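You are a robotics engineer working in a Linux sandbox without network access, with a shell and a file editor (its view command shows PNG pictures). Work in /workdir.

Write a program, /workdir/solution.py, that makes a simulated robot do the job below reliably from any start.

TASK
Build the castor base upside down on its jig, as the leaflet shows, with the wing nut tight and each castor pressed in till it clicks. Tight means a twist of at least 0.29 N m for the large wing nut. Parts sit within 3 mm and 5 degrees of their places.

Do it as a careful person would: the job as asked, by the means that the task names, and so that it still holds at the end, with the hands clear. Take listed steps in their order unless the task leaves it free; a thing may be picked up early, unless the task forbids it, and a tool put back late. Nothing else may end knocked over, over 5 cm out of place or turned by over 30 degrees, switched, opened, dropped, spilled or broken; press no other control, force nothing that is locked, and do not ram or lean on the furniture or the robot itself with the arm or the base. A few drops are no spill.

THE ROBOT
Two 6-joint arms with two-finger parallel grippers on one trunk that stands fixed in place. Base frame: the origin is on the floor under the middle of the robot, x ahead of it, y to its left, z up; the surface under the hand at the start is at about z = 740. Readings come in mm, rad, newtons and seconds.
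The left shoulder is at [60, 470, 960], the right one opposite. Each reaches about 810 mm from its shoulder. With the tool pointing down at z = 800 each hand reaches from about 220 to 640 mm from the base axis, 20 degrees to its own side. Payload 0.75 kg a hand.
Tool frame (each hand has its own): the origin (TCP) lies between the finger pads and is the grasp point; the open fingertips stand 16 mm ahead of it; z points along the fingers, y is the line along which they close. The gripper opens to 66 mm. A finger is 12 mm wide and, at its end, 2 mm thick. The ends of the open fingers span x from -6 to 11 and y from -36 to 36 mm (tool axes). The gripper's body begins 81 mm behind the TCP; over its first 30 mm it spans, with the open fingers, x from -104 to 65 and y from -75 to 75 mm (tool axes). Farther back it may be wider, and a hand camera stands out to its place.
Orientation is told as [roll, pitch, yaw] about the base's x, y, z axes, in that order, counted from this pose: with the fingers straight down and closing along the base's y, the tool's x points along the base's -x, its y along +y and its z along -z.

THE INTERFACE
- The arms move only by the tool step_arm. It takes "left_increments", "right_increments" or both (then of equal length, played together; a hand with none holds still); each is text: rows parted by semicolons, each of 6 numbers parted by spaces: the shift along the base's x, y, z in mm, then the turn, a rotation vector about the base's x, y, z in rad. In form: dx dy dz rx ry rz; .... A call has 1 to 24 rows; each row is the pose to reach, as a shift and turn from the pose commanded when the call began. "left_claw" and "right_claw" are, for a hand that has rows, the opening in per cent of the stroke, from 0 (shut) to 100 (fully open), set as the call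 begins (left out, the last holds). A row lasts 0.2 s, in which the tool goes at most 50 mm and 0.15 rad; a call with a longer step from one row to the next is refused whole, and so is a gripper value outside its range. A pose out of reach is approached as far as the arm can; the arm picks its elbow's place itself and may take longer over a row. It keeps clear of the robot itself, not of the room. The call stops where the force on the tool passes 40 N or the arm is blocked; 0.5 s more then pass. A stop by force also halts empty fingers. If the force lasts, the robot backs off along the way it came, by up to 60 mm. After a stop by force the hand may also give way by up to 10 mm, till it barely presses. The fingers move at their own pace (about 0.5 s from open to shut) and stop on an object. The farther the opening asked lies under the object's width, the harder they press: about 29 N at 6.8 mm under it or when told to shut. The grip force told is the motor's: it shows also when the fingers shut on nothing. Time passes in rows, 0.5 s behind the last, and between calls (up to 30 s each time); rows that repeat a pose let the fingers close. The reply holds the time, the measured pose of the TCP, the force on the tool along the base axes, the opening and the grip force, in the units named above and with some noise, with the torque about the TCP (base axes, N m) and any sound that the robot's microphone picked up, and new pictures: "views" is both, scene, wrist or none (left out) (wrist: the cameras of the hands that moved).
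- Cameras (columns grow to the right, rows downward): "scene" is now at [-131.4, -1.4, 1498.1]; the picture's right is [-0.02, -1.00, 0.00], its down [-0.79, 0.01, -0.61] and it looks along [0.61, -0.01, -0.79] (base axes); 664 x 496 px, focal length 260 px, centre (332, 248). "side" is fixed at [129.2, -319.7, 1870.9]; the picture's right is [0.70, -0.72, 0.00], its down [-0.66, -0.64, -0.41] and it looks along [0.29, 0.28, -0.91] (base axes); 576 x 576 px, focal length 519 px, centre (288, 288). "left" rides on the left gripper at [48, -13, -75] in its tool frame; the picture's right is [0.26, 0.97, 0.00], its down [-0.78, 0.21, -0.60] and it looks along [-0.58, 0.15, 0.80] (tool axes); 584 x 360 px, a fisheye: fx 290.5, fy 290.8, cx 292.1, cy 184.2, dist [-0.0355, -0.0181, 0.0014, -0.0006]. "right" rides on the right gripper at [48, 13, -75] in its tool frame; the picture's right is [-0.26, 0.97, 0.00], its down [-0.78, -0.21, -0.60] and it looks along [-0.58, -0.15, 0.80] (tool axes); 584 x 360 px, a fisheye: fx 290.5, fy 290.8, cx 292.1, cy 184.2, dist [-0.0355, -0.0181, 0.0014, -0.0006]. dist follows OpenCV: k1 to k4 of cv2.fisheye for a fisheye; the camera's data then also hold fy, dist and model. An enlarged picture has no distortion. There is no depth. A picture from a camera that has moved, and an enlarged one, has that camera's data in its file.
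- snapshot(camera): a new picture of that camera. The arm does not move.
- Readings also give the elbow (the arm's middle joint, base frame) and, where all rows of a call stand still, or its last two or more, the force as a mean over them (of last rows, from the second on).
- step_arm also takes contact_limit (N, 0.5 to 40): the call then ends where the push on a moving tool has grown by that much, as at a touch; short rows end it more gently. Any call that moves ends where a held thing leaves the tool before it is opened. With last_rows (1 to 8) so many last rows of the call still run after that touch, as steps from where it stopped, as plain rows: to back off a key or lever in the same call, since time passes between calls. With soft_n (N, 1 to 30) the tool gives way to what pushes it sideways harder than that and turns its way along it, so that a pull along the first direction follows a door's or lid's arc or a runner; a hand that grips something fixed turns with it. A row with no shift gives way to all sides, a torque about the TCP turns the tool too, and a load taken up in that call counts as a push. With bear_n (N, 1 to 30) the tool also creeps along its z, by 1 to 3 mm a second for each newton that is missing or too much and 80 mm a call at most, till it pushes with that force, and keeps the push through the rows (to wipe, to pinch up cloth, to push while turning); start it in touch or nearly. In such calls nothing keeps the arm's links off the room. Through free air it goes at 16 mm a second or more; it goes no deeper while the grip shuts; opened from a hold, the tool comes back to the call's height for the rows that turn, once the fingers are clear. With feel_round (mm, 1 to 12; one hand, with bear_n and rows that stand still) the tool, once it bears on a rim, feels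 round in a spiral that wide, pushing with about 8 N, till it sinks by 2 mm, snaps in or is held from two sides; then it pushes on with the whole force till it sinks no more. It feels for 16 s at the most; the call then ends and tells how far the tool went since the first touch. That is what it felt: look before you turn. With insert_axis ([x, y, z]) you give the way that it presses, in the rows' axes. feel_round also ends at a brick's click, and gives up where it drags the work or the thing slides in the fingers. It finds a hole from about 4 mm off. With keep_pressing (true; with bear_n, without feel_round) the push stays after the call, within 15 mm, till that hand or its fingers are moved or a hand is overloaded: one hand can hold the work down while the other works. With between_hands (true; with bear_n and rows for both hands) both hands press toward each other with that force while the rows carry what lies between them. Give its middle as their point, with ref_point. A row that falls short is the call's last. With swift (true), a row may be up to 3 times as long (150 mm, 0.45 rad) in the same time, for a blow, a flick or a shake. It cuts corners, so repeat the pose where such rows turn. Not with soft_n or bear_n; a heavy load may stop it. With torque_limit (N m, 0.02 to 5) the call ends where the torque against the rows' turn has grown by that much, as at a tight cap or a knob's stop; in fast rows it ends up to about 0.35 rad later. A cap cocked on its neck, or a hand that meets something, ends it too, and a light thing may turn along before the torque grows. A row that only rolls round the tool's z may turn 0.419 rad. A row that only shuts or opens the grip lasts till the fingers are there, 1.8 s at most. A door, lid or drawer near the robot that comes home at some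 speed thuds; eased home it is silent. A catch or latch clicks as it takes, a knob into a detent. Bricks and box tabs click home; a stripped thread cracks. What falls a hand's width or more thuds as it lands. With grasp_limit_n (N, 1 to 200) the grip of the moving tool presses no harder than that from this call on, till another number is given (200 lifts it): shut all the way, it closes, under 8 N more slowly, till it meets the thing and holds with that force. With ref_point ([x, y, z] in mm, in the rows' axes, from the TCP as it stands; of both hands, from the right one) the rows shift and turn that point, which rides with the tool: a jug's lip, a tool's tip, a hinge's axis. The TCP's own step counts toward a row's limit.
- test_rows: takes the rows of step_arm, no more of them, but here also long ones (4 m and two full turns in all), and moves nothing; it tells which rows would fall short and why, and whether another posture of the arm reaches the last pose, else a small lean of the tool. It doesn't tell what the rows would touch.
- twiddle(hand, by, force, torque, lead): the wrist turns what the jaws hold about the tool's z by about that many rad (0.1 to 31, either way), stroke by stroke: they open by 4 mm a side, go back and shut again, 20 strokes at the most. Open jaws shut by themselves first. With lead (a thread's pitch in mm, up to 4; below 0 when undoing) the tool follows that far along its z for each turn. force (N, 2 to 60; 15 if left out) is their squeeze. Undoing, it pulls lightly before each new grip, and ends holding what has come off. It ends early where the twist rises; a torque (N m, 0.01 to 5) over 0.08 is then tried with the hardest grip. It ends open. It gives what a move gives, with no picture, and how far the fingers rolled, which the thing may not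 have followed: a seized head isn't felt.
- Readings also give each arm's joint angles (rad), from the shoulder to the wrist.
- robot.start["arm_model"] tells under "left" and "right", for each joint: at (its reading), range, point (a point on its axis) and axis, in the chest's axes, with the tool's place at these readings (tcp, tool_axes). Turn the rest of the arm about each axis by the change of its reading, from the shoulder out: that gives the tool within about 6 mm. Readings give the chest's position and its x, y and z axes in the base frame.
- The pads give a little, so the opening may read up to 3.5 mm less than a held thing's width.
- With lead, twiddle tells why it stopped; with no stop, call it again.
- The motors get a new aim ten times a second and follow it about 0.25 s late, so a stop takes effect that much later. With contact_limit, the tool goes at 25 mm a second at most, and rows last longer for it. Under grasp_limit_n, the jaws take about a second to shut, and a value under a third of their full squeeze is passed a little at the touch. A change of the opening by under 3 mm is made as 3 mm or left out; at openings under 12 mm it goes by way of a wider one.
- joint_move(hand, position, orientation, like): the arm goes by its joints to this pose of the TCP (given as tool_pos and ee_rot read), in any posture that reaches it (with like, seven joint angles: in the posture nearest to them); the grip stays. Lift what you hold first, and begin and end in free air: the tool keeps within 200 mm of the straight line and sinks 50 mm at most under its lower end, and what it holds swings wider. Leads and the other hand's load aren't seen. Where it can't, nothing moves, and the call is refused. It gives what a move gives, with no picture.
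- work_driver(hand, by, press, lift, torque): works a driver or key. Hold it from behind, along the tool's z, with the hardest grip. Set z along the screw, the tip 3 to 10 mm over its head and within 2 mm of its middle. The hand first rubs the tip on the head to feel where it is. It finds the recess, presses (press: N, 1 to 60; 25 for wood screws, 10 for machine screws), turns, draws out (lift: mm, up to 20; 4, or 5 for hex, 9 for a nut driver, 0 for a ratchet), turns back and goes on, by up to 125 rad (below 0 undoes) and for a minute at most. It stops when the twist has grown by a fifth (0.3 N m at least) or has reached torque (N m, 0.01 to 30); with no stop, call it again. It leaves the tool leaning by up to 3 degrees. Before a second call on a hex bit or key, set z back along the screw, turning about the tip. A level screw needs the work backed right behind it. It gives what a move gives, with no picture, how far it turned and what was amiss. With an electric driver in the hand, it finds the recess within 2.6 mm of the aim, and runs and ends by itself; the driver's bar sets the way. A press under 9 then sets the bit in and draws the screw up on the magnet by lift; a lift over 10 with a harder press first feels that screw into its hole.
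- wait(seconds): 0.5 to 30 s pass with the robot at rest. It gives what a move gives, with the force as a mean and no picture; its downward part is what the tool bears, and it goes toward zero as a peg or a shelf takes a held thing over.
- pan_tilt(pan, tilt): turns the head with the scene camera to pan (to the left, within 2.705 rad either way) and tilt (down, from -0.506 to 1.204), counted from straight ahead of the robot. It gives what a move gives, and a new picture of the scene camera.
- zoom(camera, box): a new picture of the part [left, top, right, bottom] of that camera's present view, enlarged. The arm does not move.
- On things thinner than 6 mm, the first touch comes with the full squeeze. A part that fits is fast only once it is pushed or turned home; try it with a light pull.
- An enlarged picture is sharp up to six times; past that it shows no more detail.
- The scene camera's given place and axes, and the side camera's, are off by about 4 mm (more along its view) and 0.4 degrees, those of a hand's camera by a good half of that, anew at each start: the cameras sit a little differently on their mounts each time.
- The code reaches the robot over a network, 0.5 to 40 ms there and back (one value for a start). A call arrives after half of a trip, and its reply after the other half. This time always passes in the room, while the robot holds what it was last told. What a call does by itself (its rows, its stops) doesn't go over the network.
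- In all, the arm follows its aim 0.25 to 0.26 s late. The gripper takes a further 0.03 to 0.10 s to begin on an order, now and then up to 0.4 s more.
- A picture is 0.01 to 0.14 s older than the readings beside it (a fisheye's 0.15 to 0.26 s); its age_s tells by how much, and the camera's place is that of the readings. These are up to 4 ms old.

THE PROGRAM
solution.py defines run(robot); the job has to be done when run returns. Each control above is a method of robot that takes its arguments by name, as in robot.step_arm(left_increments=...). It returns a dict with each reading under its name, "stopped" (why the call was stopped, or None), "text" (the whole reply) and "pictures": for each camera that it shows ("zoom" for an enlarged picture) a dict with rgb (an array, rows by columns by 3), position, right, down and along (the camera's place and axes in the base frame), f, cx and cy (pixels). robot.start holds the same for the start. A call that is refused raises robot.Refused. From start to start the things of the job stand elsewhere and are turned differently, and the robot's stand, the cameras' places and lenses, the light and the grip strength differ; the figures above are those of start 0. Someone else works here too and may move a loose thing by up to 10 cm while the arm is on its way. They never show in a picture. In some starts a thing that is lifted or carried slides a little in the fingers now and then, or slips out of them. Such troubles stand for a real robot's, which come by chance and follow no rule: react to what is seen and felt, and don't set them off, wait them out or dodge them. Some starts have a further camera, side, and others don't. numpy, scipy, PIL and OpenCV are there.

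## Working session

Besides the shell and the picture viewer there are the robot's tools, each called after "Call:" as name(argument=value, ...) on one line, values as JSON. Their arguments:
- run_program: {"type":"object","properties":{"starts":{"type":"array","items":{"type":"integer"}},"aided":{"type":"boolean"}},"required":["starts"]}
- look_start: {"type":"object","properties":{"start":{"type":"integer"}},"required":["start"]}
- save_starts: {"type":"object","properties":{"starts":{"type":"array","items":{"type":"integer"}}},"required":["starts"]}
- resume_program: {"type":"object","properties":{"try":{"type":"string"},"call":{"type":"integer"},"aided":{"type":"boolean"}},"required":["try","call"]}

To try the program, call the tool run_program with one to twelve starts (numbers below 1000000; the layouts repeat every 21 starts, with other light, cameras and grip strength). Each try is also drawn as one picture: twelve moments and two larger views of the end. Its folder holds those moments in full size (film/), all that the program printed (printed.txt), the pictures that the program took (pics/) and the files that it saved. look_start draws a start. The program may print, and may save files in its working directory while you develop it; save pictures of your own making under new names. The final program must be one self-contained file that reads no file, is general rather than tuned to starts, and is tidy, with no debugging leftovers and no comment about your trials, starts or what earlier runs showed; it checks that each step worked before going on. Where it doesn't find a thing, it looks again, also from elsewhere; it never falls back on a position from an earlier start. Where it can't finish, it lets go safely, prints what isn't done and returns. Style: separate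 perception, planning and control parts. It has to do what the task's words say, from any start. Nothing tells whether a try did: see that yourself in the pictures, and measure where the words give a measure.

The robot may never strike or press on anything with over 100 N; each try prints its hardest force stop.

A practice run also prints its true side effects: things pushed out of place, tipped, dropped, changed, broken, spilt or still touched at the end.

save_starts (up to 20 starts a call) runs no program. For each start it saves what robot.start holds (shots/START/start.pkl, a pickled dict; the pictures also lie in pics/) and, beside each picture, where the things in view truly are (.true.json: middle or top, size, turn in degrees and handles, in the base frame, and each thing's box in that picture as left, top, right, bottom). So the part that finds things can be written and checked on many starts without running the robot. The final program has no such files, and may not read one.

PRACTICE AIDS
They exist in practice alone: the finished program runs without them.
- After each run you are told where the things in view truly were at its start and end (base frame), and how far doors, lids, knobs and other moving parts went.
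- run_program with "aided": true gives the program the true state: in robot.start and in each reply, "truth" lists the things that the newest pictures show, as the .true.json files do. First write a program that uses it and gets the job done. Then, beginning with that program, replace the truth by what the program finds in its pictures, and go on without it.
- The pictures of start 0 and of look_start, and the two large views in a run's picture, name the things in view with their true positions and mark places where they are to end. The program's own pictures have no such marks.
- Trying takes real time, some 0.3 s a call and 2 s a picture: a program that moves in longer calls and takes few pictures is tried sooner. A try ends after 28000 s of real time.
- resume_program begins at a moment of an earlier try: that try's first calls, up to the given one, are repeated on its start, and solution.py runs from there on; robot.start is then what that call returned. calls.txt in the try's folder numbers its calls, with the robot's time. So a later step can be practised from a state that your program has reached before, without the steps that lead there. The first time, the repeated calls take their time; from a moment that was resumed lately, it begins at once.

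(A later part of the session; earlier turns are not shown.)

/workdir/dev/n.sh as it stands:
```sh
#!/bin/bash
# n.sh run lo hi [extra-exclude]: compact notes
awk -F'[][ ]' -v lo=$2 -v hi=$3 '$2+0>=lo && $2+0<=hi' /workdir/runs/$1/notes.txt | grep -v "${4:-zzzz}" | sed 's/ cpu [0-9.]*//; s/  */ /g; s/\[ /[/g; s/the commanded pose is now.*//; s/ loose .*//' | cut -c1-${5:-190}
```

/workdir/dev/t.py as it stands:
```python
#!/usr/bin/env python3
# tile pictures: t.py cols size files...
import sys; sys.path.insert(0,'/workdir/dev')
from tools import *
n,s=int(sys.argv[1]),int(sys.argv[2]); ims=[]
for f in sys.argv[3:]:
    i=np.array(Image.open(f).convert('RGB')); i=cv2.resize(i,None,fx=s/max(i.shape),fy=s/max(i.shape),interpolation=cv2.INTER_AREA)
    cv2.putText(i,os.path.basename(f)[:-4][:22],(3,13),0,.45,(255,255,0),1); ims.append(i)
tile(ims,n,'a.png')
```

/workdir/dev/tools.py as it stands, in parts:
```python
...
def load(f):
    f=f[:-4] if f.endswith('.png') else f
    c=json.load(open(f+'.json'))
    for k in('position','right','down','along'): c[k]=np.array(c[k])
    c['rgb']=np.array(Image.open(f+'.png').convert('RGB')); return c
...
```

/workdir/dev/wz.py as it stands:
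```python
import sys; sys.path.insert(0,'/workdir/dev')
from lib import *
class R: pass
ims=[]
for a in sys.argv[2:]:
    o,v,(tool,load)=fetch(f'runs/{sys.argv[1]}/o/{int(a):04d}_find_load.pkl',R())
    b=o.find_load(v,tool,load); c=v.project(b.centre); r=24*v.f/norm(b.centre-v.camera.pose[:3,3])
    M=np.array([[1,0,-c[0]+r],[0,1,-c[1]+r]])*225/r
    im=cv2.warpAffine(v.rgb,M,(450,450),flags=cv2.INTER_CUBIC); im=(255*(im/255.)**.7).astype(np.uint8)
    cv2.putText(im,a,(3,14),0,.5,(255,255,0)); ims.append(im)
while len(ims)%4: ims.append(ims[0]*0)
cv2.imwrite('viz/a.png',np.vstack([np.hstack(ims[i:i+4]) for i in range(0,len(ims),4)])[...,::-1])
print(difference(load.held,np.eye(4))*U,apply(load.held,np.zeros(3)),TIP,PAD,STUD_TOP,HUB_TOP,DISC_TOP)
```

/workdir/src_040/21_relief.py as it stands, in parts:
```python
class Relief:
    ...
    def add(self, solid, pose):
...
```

```bash
cd /workdir; for r in $(ls -d runs/0[23]?_start* runs/040*); do if grep -q "FITTED washer" $r/notes.txt 2>/dev/null; then echo "== $r"; awk '/MOVE.*washer/{p=1} p&&/look miss|slide|release|grasp/{print} /FITTED washer/{p=0}' $r/notes.txt | sed 's/  */ /g; s/\[ /[/g; s/ [0-9]*s\]/]/' | tail -4 | cut -c1-170; fi; done 2>/dev/null | tail -120
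```

```text
== runs/026_start2
[399] look miss [-0.5 0.1 12.9] rot [0.3 0. 0. ] F [-3.8 -4.7 -0.6] w 28.5
[401] look miss [0.6 0.7 6.4] rot [0.1 -0.3 0.1] F [-5.2 -4.4 4.3] w 28.5
[402] release [500.3 -32.5 818.5] off [-0.8 -0.2 6.1 -0.1 0.3 -0.3] tilt 16 q [0.78 0.92 0.87 -0. 1.09 -0.19] F [-3. -2.4 -0.1]
[406] find_released washer s0.74 n103 d[-1.1 0.3 0.2 0.3 -0.6 -0. ] cpu 0.1
== runs/029_start21
[403] look miss [0.5 -0.4 13.6] rot [-0.3 0.1 0. ] F [2.4 1.8 -1.6] w 28.1 m 124
[405] look miss [-0.1 0.4 7. ] rot [0.7 -0.4 -0. ] F [1.5 1.2 1.6] w 28.1 m 138
[406] release [497.1 18.7 818.4] off [-0.1 0.1 7.2 0.3 -0.1 -0.1] tilt 24 q [0.83 0.96 0.8 0.01 0.98 0.11] F [-5.7 -6.5 -0.1]
[410] find_released washer s0.75 n105 d[-0.8 -0.5 0.3 0.2 -0.1 0. ] cpu 0.1
== runs/029_start28
[831] look miss [-0.1 -0.4 13.7] rot [-0. -0.1 -0.2] F [0.9 1.2 -0.6] w 28.1 m 135
[833] look miss [-0.3 -0.3 5.8] rot [0. 0.2 0.1] F [1. 0.3 4.1] w 28.1 m 150
[834] release [504.6 -84. 818.3] off [0.8 0.1 6.1 0.2 -0.1 0.1] tilt 9 q [0.75 0.9 0.91 -0.11 1.21 0.22] F [-0.6 0.6 2.4]
[838] find_released washer s0.73 n103 d[-0. 0.4 0.1 0.2 -0.6 -0. ] cpu 0.1
== runs/029_start37
[550] look miss [-0.5 0.1 12.9] rot [0.1 0.1 0.3] F [1.4 0.6 0.7] w 27.8 m 125
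[552] look miss [-0.5 -0.2 1.4] rot [-0.2 0.4 -0.2] F [-5. -4.8 1.4] w 27.8 m 145
[553] release [495.4 -33.4 818.3] off [-0.5 -0. 0.3 -0. -0. 0.1] tilt 10 q [0.78 1.02 0.66 0. 1.27 -0.27] F [9.1 8.7 -1. ]
[557] find_released washer s0.77 n103 d[-0.3 0.4 0.1 0.3 -0.7 -0. ] cpu 0.1
== runs/035_start24
[475] look miss [0.3 0.4 12.7] rot [-0. -0.5 0.1] F [4.6 4.4 -0.2] w 27.9 m 123
[477] look miss [-0.3 0. 2.5] rot [0. 0. 0.1] F [-6.9 -5.5 -0.2] w 27.9 m 145
[478] release [548.9 -35.9 818.1] off [-0. 0.2 6.6 0.1 0.2 0.2] tilt 24 q [0.71 0.94 0.84 0.06 0.94 -0.07] F [5.2 4.7 -2.4]
[482] find_released washer s0.76 n105 d[-0.5 0.4 0.8 0.3 -0.4 -0. ] cpu 0.1
== runs/035_start34
[453] look miss [0.2 -0. 15.7] rot [-0.2 0.4 -0.3] F [-4.4 -4.8 0. ] w 27.9 m 134
[455] look miss [-0.5 -0.5 4.4] rot [-0.1 0.1 0.1] F [2.1 2.3 1.9] w 27.9 m 129
[456] release [548.2 13.5 818.2] off [-0.3 -0.4 3.7 -0.1 -0. -0. ] tilt 32 q [0.86 0.98 0.84 -0.28 0.77 -2.75] F [1.1 0.1 0.7]
[460] find_released washer s0.83 n94 d[-0.1 -0.3 0.4 0.1 -0.6 -0. ] cpu 0.1
== runs/035_start39
[370] look miss [0.4 0.3 16.5] rot [0.5 0.4 -0.1] F [-0.4 -0.7 -0.1] w 27.7 m 112
[372] look miss [-0.2 -0.2 3.9] rot [0.1 0.2 -0. ] F [-0.3 -1. 1.3] w 27.7 m 140
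[373] release [548.3 -37.9 818.4] off [0.8 0.5 6.9 0.1 -0.1 -0.2] tilt 24 q [0.72 0.94 0.84 0.02 0.92 -0.07] F [-1.4 -0.8 -2.5]
[377] find_released washer s0.76 n104 d[-0.2 0.2 0.1 0.1 -0.3 0. ] cpu 0.1
== runs/036_start42
[392] slide
[394] look miss [-0.1 -0.2 7.1] rot [-12.2 13.4 -0.3] F [7.4 7.9 -0.4] w 29.0 m 152
[395] release [497.8 17.5 818.6] off [0.5 0.5 8. -0.2 0.1 -0.3] tilt 44 q [0.85 0.79 1.31 -0.33 0.31 0.44] F [3.9 5.2 -2.8]
[399] find_released washer s0.79 n99 d[0.2 0.1 -0.3 -0. -0. 0. ] cpu 0.1
== runs/036_start68
[419] look miss [0.5 0.4 14.1] rot [0.5 -0.7 -0.1] F [-0.4 -0.7 -1.3] w 27.9 m 117
[421] look miss [-0.5 -0.5 1.8] rot [-0.6 0.1 0. ] F [-6.1 -4.9 1.6] w 27.9 m 149
[422] release [549.1 9.1 818.1] off [-0.3 -0.2 4.6 -0. 0.1 0.2] tilt 32 q [0.74 0.99 0.81 0.16 0.77 -0.12] F [8.4 7.9 -2.2]
[426] find_released washer s0.76 n103 d[-0.3 -0.5 0.7 0.2 -0.3 -0. ] cpu 0.1
== runs/037_start43
[554] grasp 220 tilt 8 q [0.67 0.98 0.7 0.14 1.4 -0.01] miss [-1.5 1.7 -1.5 0.4 0. 0.2] width 0.0 of 30.0 F [-2.7 -2.1 -0.3]
[554] TROUBLE Trouble the fingers did not close on the washer as planned ['fit_one', '_', 'carry_out', '_', 'grasp']
== runs/038_start52
[499] look miss [-0.4 -0.1 15.2] rot [-0.1 0.4 0.1] F [-0.4 -0.6 -1.1] w 28.8 m 133
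[501] look miss [-0.2 -0.7 6.7] rot [0.1 -0.1 0.1] F [0.2 0.4 4. ] w 28.8 m 150
[502] release [506.7 -81.8 818.4] off [-0.5 -0.5 7.1 -0.2 0.3 0.2] tilt 17 q [0.69 0.78 1.14 0.07 0.98 -0.26] F [-5.1 -3.3 0. ]
[506] find_released washer s0.77 n104 d[-0.5 -0.6 -0. 0.2 -0.3 -0. ] cpu 0.1
== runs/038_start53
[628] look miss [0.1 0. 15.1] rot [-0.3 -0. -0.2] F [-2.4 -1.9 -1.4] w 28.3 m 141
[630] look miss [-0.4 0. 5.8] rot [-0.2 -0. 0. ] F [0.9 0.6 4.5] w 28.1 m 159
[631] release [495.1 -133.8 818.3] off [-0.3 0.3 6.7 -0.1 0.1 -0. ] tilt 8 q [0.7 0.78 1.13 -0.13 1.15 0.93] F [1.2 1.3 -3.4]
[635] find_released washer s0.75 n102 d[0.1 0.4 0.4 -0.3 -0.5 0. ] cpu 0.1
== runs/038_start64
[633] look miss [0.4 -0.1 13.4] rot [0.2 0.1 -0.2] F [-2.1 -1.6 -0.8] w 28.0 m 136
[635] look miss [0. -0.2 5.6] rot [-0. 0.4 -0.2] F [-2.2 -3.5 5.2] w 28.0 m 151
[636] release [499. -89.2 818.1] off [0.6 -0.1 6. 0. 0.1 0. ] tilt 8 q [0.73 0.86 0.98 0. 1.14 -0.14] F [6.8 6.1 -1.4]
[640] find_released washer s0.72 n101 d[0.1 -0.5 0.1 0.4 -0.7 -0. ] cpu 0.1
== runs/038_start70
[543] look miss [-0.1 0. 15.1] rot [-0.3 0.4 0. ] F [2.4 2. -0.8] w 28.1 m 138
[545] look miss [-0.3 -0.4 6.7] rot [-0.2 0.1 0.1] F [1. 2.1 7.4] w 28.1 m 155
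[546] release [505. -84.4 818.4] off [-0.2 -0.4 6.8 0.1 0.3 0.3] tilt 16 q [0.7 0.79 1.13 0.05 0.99 -0.3 ] F [3.6 2. -1.6]
[550] find_released washer s0.75 n103 d[-0.7 -0.4 0.2 0.2 -0.3 -0. ] cpu 0.1
== runs/039_start20
[487] look miss [-0.2 -0.2 14. ] rot [0.1 -0.1 -0.2] F [1.1 -0.2 -0.5] w 28.6 m 135
[489] look miss [-0.1 0. 5.6] rot [0.2 -0.2 0. ] F [2. 0.8 4. ] w 28.6 m 145
[490] release [506.6 -88.7 818.2] off [0.3 0.3 7.1 -0. 0. -0.1] tilt 6 q [0.71 0.89 0.91 0.02 1.27 -2.77] F [-6.2 -5.5 0.3]
[494] find_released washer s0.84 n77 d[0.5 0.3 0.7 -0.1 -0.3 0. ] cpu 0.1
== runs/039_start73
[519] look miss [-0.5 -0.1 13.8] rot [-0.2 -0.1 -0.1] F [0.5 1.1 0.7] w 28.8 m 141
[521] look miss [-0.1 -0.1 6.5] rot [-0.1 -0.4 -0. ] F [-2.7 -2.1 5.8] w 28.8 m 156
[522] release [507.7 -82.5 818.2] off [-0.1 -0.1 6.5 0.2 -0.1 0.1] tilt 16 q [0.69 0.79 1.12 0.06 1. -0.23] F [-2.9 -2. 3.3]
[526] find_released washer s0.76 n104 d[-0.2 0. -0.3 0.1 -0.1 -0. ] cpu 0.1
== runs/039_start85
[462] look miss [0. -0. 15.] rot [0.2 0.3 0.1] F [-4.9 -3.9 -1.5] w 28.8 m 130
[464] look miss [0.5 0.4 6.2] rot [0.2 0. 0.1] F [0.7 1.7 11.7] w 28.8 m 143
[465] release [498.9 -89. 818.3] off [0.3 0. 7. -0. -0. 0.1] tilt 8 q [0.73 0.86 0.97 -0. 1.14 -0.09] F [8.2 6.4 -1.5]
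[469] find_released washer s0.74 n98 d[0.1 -0.2 0.4 0.4 -0.7 0. ] cpu 0.1
== runs/040_start23
[393] look miss [0. 0.2 15.7] rot [-0.6 -0.3 0. ] F [0.6 -0.1 -0.4] w 28.9 m 130
[395] look miss [0.4 0.1 7.7] rot [0.2 -0.7 -0.1] F [-1. -0.2 5.5] w 28.9 m 147
[396] release [498.1 -32.8 818.6] off [0.4 0.1 7.8 -0.1 -0.1 0.2] tilt 24 q [0.73 0.82 1.1 0.18 0.85 -0.45] F [-5.3 -4.3 1.3]
[400] find_released washer s0.78 n105 d[-0.5 0.4 0.1 0.2 -0.1 -0. ] cpu 0.1
== runs/040_start25
[491] look miss [0.1 -0. 14.5] rot [-0.3 -0.1 -0. ] F [0.4 1. 0.7] w 28.8 m 132
[493] look miss [-0.4 -0.2 7.8] rot [-0.1 -0.2 -0.1] F [1.3 1.9 0.9] w 28.8 m 147
[494] release [546.9 -34.6 817.6] off [-0.5 -0.3 7.5 0. 0.1 -0.1] tilt 24 q [0.72 0.96 0.84 0.07 0.92 -0.16] F [-5. -3.8 -0.2]
[498] find_released washer s0.76 n105 d[-0.4 0.2 0.8 0.2 -0.2 -0. ] cpu 0.1
```

```bash
cd /workdir; python3 dev/wz.py 040_start27 448 450 458 460 466 468 483 493; dev/n.sh 040_start95 540 700 "find_\|sync" 150 | head -40
```

```text
[  3.416  -2.451  12.568 -40.432 151.532  -6.935] [ 3.416 -2.451 12.568] [ 3.8  0.  16.2] [ 3.8  0.  12. ] 89.0 62.0 16.0
[540 677s] look miss [-0.6 -0.5 18.3] rot [-0.2 -0.3 -0.3] F [0.4 2.1 -1. ] w 38.4 m 129
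[541 679s] release [502.2 -135. 803.3] off [-0.1 -0.2 0. -0.3 -0.3 0.1] tilt 48 q [0.93 0.86 1.24 -0.93 1.18 1.9 ] F [-4.4 -4.8 3.9]
[545 682s] seated_slot hub s0.67 n234 d[-2.9 -6.3 1.3 0.1 0.1 0. ] 0
[545 682s] FITTED clamp disc 0
[545 682s] MOVE right washer [337.7 -396.4 763. ] cost 2.3 
[549 688s] refine washer s0.73 n93 d[-5.2 0.4 -0.1 -0.2 0.8 -0. ] 
[549 688s] seated_slot None
[554 694s] grasp 47 tilt 8 q [0.3 0.31 2.31 -0.11 0.64 2.75] miss [-0.6 1.6 1.1 0.3 0.2 0.5] width 27.9 of 30.0 F [2.5 -1.8 1.3]
[555 695s] lift [0.6 0. 30.7 -0.1 -0. -0.1] res 8.55
[559 702s] look miss [-0.4 -3.8 21.5] rot [-1.2 -0.3 0.3] F [-0.2 0.2 -0.6] w 27.9 m 122
[561 703s] look miss [-37.5 11. 20.4] rot [-1.5 0.1 0.5] F [5.3 4.8 -2.1] w 27.9 m 161
[569 710s] look miss [0.7 2. 15. ] rot [-0.1 -0.2 -0.1] F [1.3 1.5 0.2] w 27.9 m 133
[575 714s] look miss [0.3 0.1 14.5] rot [-0.1 0.3 -0.1] F [2.8 2. 0.1] w 27.9 m 133
[577 715s] look miss [0.7 -0.1 9.7] rot [-0.1 -0.3 0.3] F [-1.3 0.2 14. ] w 27.9 m 140
[585 721s] look miss [0.7 -0.5 14.1] rot [0.1 -0.2 0.1] F [-0.8 -0.9 -1.4] w 27.9 m 133
[589 723s] look miss [0.3 -0.2 14.6] rot [0.1 -0.1 0.2] F [-1.3 -0.5 -1.5] w 27.9 m 134
[591 725s] look miss [0.7 -0. 10. ] rot [0.1 -0.1 -0.1] F [-1.6 -0.5 5.7] w 27.9 m 140
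[598 730s] look miss [-0.1 -0.4 14.1] rot [0.2 0. -0.1] F [0.1 0.5 -0.1] w 27.9 m 135
[600 731s] look miss [0.6 0.3 10. ] rot [0.2 -0.4 -0.1] F [-1.7 -1.8 9.5] w 27.9 m 140
[608 737s] look miss [0.3 -0.3 13.5] rot [-0. 0.2 -0.1] F [1.4 0.4 -0.2] w 27.9 m 138
[610 738s] look miss [-0.8 -0.1 10. ] rot [0. -0.3 -0.2] F [0.9 0.1 9.8] w 27.9 m 143
[618 744s] look miss [0.9 0.4 15. ] rot [-0. -0.5 0.2] F [3.7 2.7 -0.1] w 27.9 m 133
[624 748s] look miss [0.5 -0. 15.1] rot [-0.1 -0.4 -0.1] F [1.2 0.1 -1.2] w 27.9 m 133
[626 750s] look miss [-0.7 -0.4 10.1] rot [0.3 -0. -0.1] F [0.1 1.1 6.1] w 27.9 m 143
[627 751s] TROUBLE Trouble the washer does not go into its seat ['fit_one', 'carry_out', '_', 'carry_out', 'seat', 'enter']
[636 767s] STOP stopped in row 3 (right hand): the force on the tool passed its limit at 46 N (the readings are from after the stop); 
[638 769s] TROUBLE Trouble no place was found for the washer ['recover', 'put_down']
[656 778s] overview turned -105.3 fitted 6 missing {}
[656 778s] MOVE right washer [338. -395.7 763. ] cost 2.4 
[660 789s] refine washer s0.73 n100 d[-2.5 2.7 -0.2 0.5 0.7 0. ] 
[660 789s] seated_slot None
[666 795s] grasp 168 tilt 9 q [0.19 0.3 2.33 0.21 0.59 -2.39] miss [0.8 0.7 1. 0.1 -0.1 0.4] width 27.9 of 30.0 F [0.4 -1.3 3. ]
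[667 796s] lift [0.5 0.1 29.3 0.1 -0.4 -0. ] res 8.65
[671 801s] look miss [1.8 0.3 26.4] rot [-0.6 1.5 0.1] F [-1.3 -0.3 -0.2] w 27.9 m 116
[675 804s] look miss [0.1 -0.4 12.5] rot [-0.1 0.4 0. ] F [3.7 1.7 -0.9] w 27.9 m 140
[677 805s] look miss [0.4 0.1 9.3] rot [0.4 -0.3 -0.1] F [-0.9 -1.3 14.2] w 27.9 m 144
[683 810s] look miss [-0.3 0. 13.9] rot [0.1 0. -0. ] F [-3.7 -2.6 -0.4] w 27.9 m 138
[685 811s] look miss [-0.1 -0.2 9.3] rot [-0. -0.1 -0. ] F [-0.2 -0.3 10.4] w 27.9 m 145
[692 816s] look miss [0.3 0.4 14.3] rot [0.2 -0.2 -0. ] F [0.6 0.6 -1.2] w 27.9 m 134
[694 818s] look miss [0.5 -0.2 9.2] rot [-0.1 -0.2 0.1] F [-4.3 -4.3 6.4] w 27.9 m 145
```

View /workdir/viz/a.png

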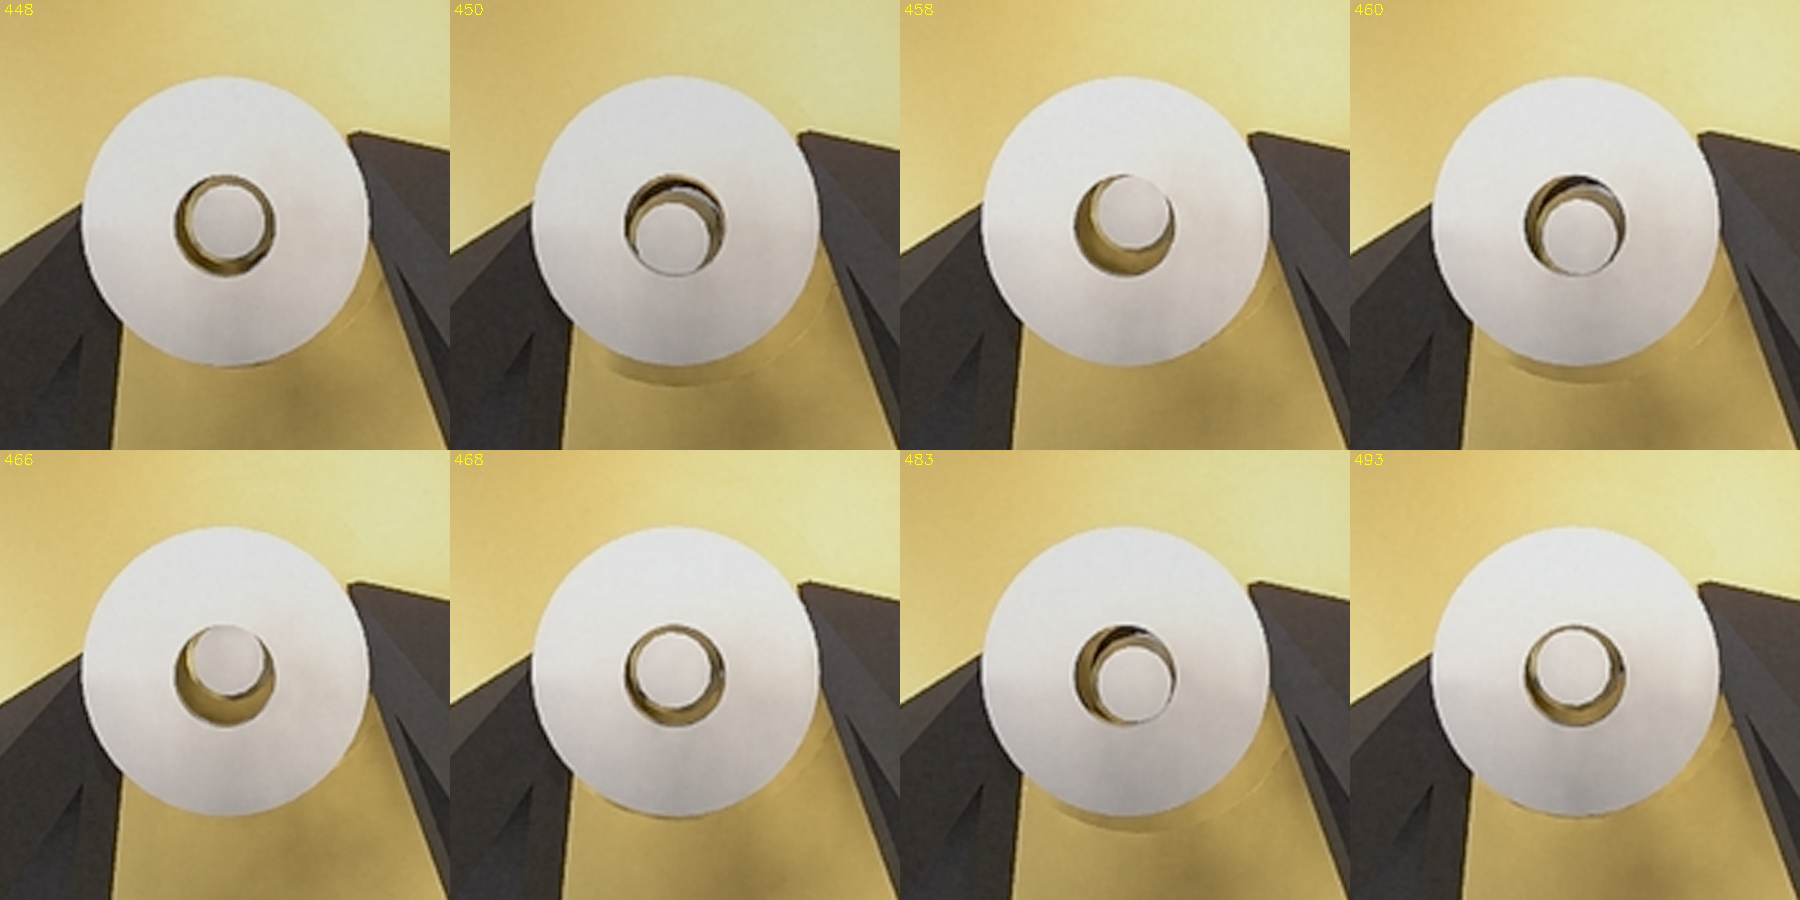

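```bash
cd /workdir; python3 dev/wz.py 040_start95 575 577 591 600 610 675 677 685;  dev/n.sh 040_start95 555 615 "zzz" 150 | head -40; dev/n.sh 040_start95 694 900 "find_" 150 | head -20
```

```text
[  3.979  -2.492  12.382 161.8   -67.568 -11.034] [ 3.979 -2.492 12.382] [ 3.8  0.  16.2] [ 3.8  0.  12. ] 89.0 62.0 16.0
[555 695s] lift [0.6 0. 30.7 -0.1 -0. -0.1] res 8.55
[557 701s] sync right moved [-0.9 -1.4 -0.6 -0.4 0.4 0.1] bias was [-0.1 0.2 0.1 0. -0. 0.1] miss [0.1 -1.3 -2.1 -0.1 0.3 -0. ] strength 14.0 res 3.7 
[559 702s] find_load washer s0.76 n99 d[-0.5 -2.5 -1.6 -1.2 -0.6 0.3] 
[559 702s] find_support hub LOST s0.00 n0 d[0. 0. 0. 0. 0. 0.] 
[559 702s] look miss [-0.4 -3.8 21.5] rot [-1.2 -0.3 0.3] F [-0.2 0.2 -0.6] w 27.9 m 122
[561 703s] find_load washer s0.77 n99 d[-0.2 -0. 0. -0.2 1. -0. ] 
[561 703s] find_support hub s0.67 n177 d[-1.1 -3.8 -1.5 0.1 0.2 -0. ] 
[561 703s] look miss [-37.5 11. 20.4] rot [-1.5 0.1 0.5] F [5.3 4.8 -2.1] w 27.9 m 161
[569 710s] find_load washer s0.79 n99 d[-0.1 0. 0.1 -0.3 -0.1 -0. ] 
[569 710s] find_support hub s0.67 n151 d[-0.4 -1. -0.6 0.1 0. 0. ] 
[569 710s] look miss [0.7 2. 15. ] rot [-0.1 -0.2 -0.1] F [1.3 1.5 0.2] w 27.9 m 133
[575 714s] find_load washer s0.79 n99 d[-0. -0. 0.1 -0.2 0.1 0. ] 
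[575 714s] find_support hub s0.66 n149 d[-0.1 -0. 0.2 0. -0. 0. ] 
[575 714s] look miss [0.3 0.1 14.5] rot [-0.1 0.3 -0.1] F [2.8 2. 0.1] w 27.9 m 133
[577 715s] find_load washer s0.81 n93 d[-0.1 0. 0.2 -0.3 0.2 -0. ] 
[577 715s] find_support hub s0.68 n156 d[0.5 0.3 -0.2 0. 0. 0. ] 
[577 715s] look miss [0.7 -0.1 9.7] rot [-0.1 -0.3 0.3] F [-1.3 0.2 14. ] w 27.9 m 140
[585 721s] find_load washer s0.78 n99 d[0. -0. -0. -0.1 -0.1 0. ] 
[585 721s] find_support hub s0.68 n152 d[-0.3 -0.1 0.3 -0. -0. 0. ] 
[585 721s] look miss [0.7 -0.5 14.1] rot [0.1 -0.2 0.1] F [-0.8 -0.9 -1.4] w 27.9 m 133
[589 723s] find_load washer s0.77 n99 d[-0. 0. -0. -0.2 0. -0. ] 
[589 723s] find_support hub s0.68 n151 d[0. -0.1 -0.2 -0. -0. 0. ] 
[589 723s] look miss [0.3 -0.2 14.6] rot [0.1 -0.1 0.2] F [-1.3 -0.5 -1.5] w 27.9 m 134
[591 725s] find_load washer s0.81 n93 d[-0.1 -0. 0.2 -0.2 0.3 0. ] 
[591 725s] find_support hub s0.69 n155 d[0.2 0.2 0.1 0.1 0. 0. ] 
[591 725s] look miss [0.7 -0. 10. ] rot [0.1 -0.1 -0.1] F [-1.6 -0.5 5.7] w 27.9 m 140
[598 730s] find_load washer s0.77 n99 d[-0. -0. 0. -0.1 0.1 0. ] 
[598 730s] find_support hub s0.68 n150 d[-0.1 0.2 -0.1 -0. -0.1 0. ] 
[598 730s] look miss [-0.1 -0.4 14.1] rot [0.2 0. -0.1] F [0.1 0.5 -0.1] w 27.9 m 135
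[600 731s] find_load washer s0.81 n93 d[-0.1 0. 0.1 -0.2 0.1 -0. ] 
[600 731s] find_support hub s0.68 n152 d[0.1 -0. -0. 0. 0.1 0. ] 
[600 731s] look miss [0.6 0.3 10. ] rot [0.2 -0.4 -0.1] F [-1.7 -1.8 9.5] w 27.9 m 140
[608 737s] find_load washer s0.78 n99 d[0.1 0. -0. -0.1 -0. -0. ] 
[608 737s] find_support hub s0.67 n153 d[-0. -0.1 0.1 0. -0.1 0. ] 
[608 737s] look miss [0.3 -0.3 13.5] rot [-0. 0.2 -0.1] F [1.4 0.4 -0.2] w 27.9 m 138
[610 738s] find_load washer s0.81 n94 d[0.1 -0. -0.2 0.1 -0.3 -0. ] 
[610 738s] find_support hub s0.68 n152 d[0. -0. -0.2 -0.1 0. 0. ] 
[610 738s] look miss [-0.8 -0.1 10. ] rot [0. -0.3 -0.2] F [0.9 0.1 9.8] w 27.9 m 143
[694 818s] look miss [0.5 -0.2 9.2] rot [-0.1 -0.2 0.1] F [-4.3 -4.3 6.4] w 27.9 m 145
[700 822s] look miss [0.1 0.3 14.9] rot [0.2 0.1 -0. ] F [0.7 1.7 -0.4] w 27.9 m 134
[702 824s] look miss [-0.2 0.6 9.1] rot [0.2 -0. -0.1] F [-0.9 -1.1 7.7] w 27.9 m 144
[707 827s] look miss [-0.3 0.4 13.3] rot [0.1 0.1 -0.2] F [-1.7 -0.2 0.6] w 27.9 m 140
[709 828s] look miss [-0.6 -0.3 9.1] rot [-0. -0. 0.2] F [-0.3 -1.4 7.5] w 27.9 m 147
[710 830s] TROUBLE Trouble the washer does not go into its seat ['fit_one', 'carry_out', '_', 'carry_out', 'seat', 'enter']
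[713 837s] sync right moved [-0.5 -3.2 0.1 -0.1 0.3 -0.1] bias was [0.4 0.3 0. -0. -0.2 0.4] miss [-2.2 1.2 -0.6 -0.1 0. -0.1] strength 14.0 res 8.7 T
[719 844s] STOP stopped in row 3 (right hand): the force on the tool passed its limit at 45 N (the readings are from after the stop); 
[721 846s] TROUBLE Trouble no place was found for the washer ['recover', 'put_down']
[725 849s] sync right moved [-0. -0.4 0.2 -0.1 -0. -0.1] bias was [0. 0. 0. 0. 0. 0.] strength 14.0 res 8.7 True
[727 855s] sync right moved [-0.2 -1.6 0.4 -0.2 -0.1 -0.1] bias was [0.3 -0.2 0.1 0. 0. 0.2] miss [-0.9 1.4 0.4 -0.2 -0. 0. ] strength 14.0 res 10.0 T
[739 855s] overview turned -105.3 fitted 6 missing {}
[739 855s] MOVE right washer [337.3 -396.1 764.9] cost 2.8 
[742 867s] sync right moved [0.2 -0.1 -0.4 0.1 -0.2 0.3] bias was [-0.1 0. -0. 0.2 0.2 -0. ] miss [-1.2 -0.7 -0.4 0. 0.3 -0.1] strength 14.0 res 9.1 T
[744 868s] refine washer LOST s0.00 n0 d[0. 0. 0. 0. 0. 0.] 
[747 874s] close_view turned -105.3 fitted 6 missing {}
[747 874s] TROUBLE Mislaid the washer is not where it was ['fit_one', 'carry_out', '_', 'carry_out', 'sight']
[749 877s] sync right moved [-0.4 0.3 1.4 0.2 -0.2 0. ] bias was [0.1 0.2 0.1 -0. -0.1 -0. ] miss [1.1 -0.4 -1.3 0.2 0.3 0.2] strength 14.0 res 9.9 Tr
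[761 877s] overview turned -105.3 fitted 6 missing {'washer': 1}
[763 884s] sync right moved [0.2 -0.3 -0.2 -0. -0.1 0.2] bias was [0.1 -0.1 0. 0.1 0.1 0.2] miss [-1.2 0.8 0.5 0.1 0. 0. ] strength 14.0 res 10.5 True
```

View /workdir/viz/a.png

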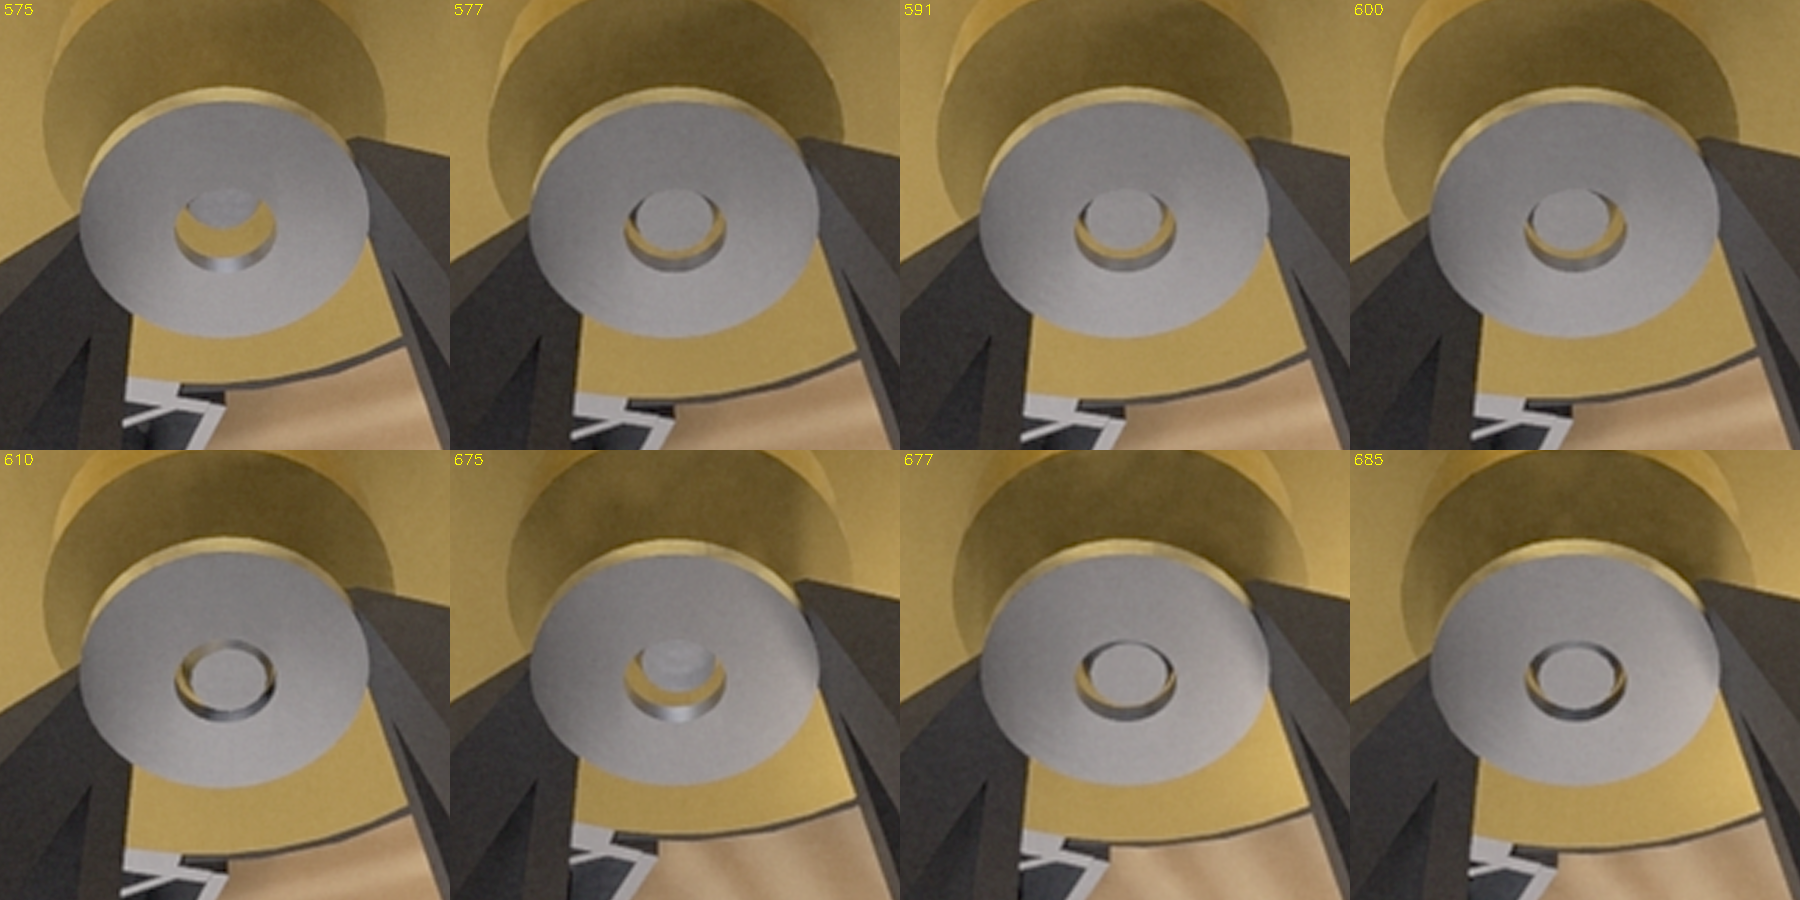

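```bash
cd /workdir; ls runs/040_start95 runs/040_start95/film; for s in 0 6 11; do python3 -c "
import json,glob
seen=set()
for f in glob.glob('shots/$s/pics/*.true.json'):
  d=json.load(open(f))
  for t in (d if isinstance(d,list) else d.get('things',d)):
    if t['name'] not in seen and ('disc' in t['name'] or 'washer' in t['name'] or 'hub' in t['name'] or 'nut' in t['name']): seen.add(t['name']); print($s,str(t)[:170])"; done; python3 dev/t.py 2 800 runs/040_start95/s/0577.jpg runs/040_start95/s/0561.jpg runs/040_start27/s/0468.jpg runs/040_start27/s/0431.jpg
```

```text
runs/040_start95:
calls.txt
film
film.png
log.pkl
notes.txt
o
pics
printed.txt
s
solution.py
st

runs/040_start95/film:
00_0s.png
01_50s.png
02_113s.png
03_176s.png
04_275s.png
05_431s.png
06_663s.png
07_864s.png
08_1066s.png
09_1245s.png
10_1537s.png
11_1834s.png
0 {'name': 'clamp disc', 'centre': [670.0, -269.0, 748.0], 'size': [104.0, 104.0, 16.0], 'yaw': -97.0, 'tilt': 0, 'foot_top_z': [740.0, 756.0], 'box': [411, 301, 457, 344]}
0 {'name': 'clamp washer', 'centre': [330.0, -250.0, 763.0], 'size': [30.0, 30.0, 2.0], 'yaw': -90.0, 'tilt': 0, 'foot_top_z': [762.0, 765.0], 'box': [323, 414, 337, 429]}
6 {'name': 'clamp disc', 'centre': [665.0, -250.0, 748.0], 'size': [104.0, 104.0, 16.0], 'yaw': -90.0, 'tilt': 0, 'foot_top_z': [740.0, 756.0], 'box': [435, 316, 483, 363]}
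6 {'name': 'clamp washer', 'centre': [330.0, -250.0, 763.0], 'size': [30.0, 30.0, 2.0], 'yaw': -90.0, 'tilt': 0, 'foot_top_z': [762.0, 765.0], 'box': [314, 395, 329, 410]}
11 {'name': 'clamp disc', 'centre': [729.0, -463.0, 748.0], 'size': [104.0, 104.0, 16.0], 'yaw': 77.0, 'tilt': 0, 'foot_top_z': [740.0, 756.0], 'box': [454, 305, 502, 350]}
11 {'name': 'clamp washer', 'centre': [330.0, -400.0, 763.0], 'size': [30.0, 30.0, 2.0], 'yaw': -90.0, 'tilt': 0, 'foot_top_z': [762.0, 765.0], 'box': [334, 437, 349, 452]}
```

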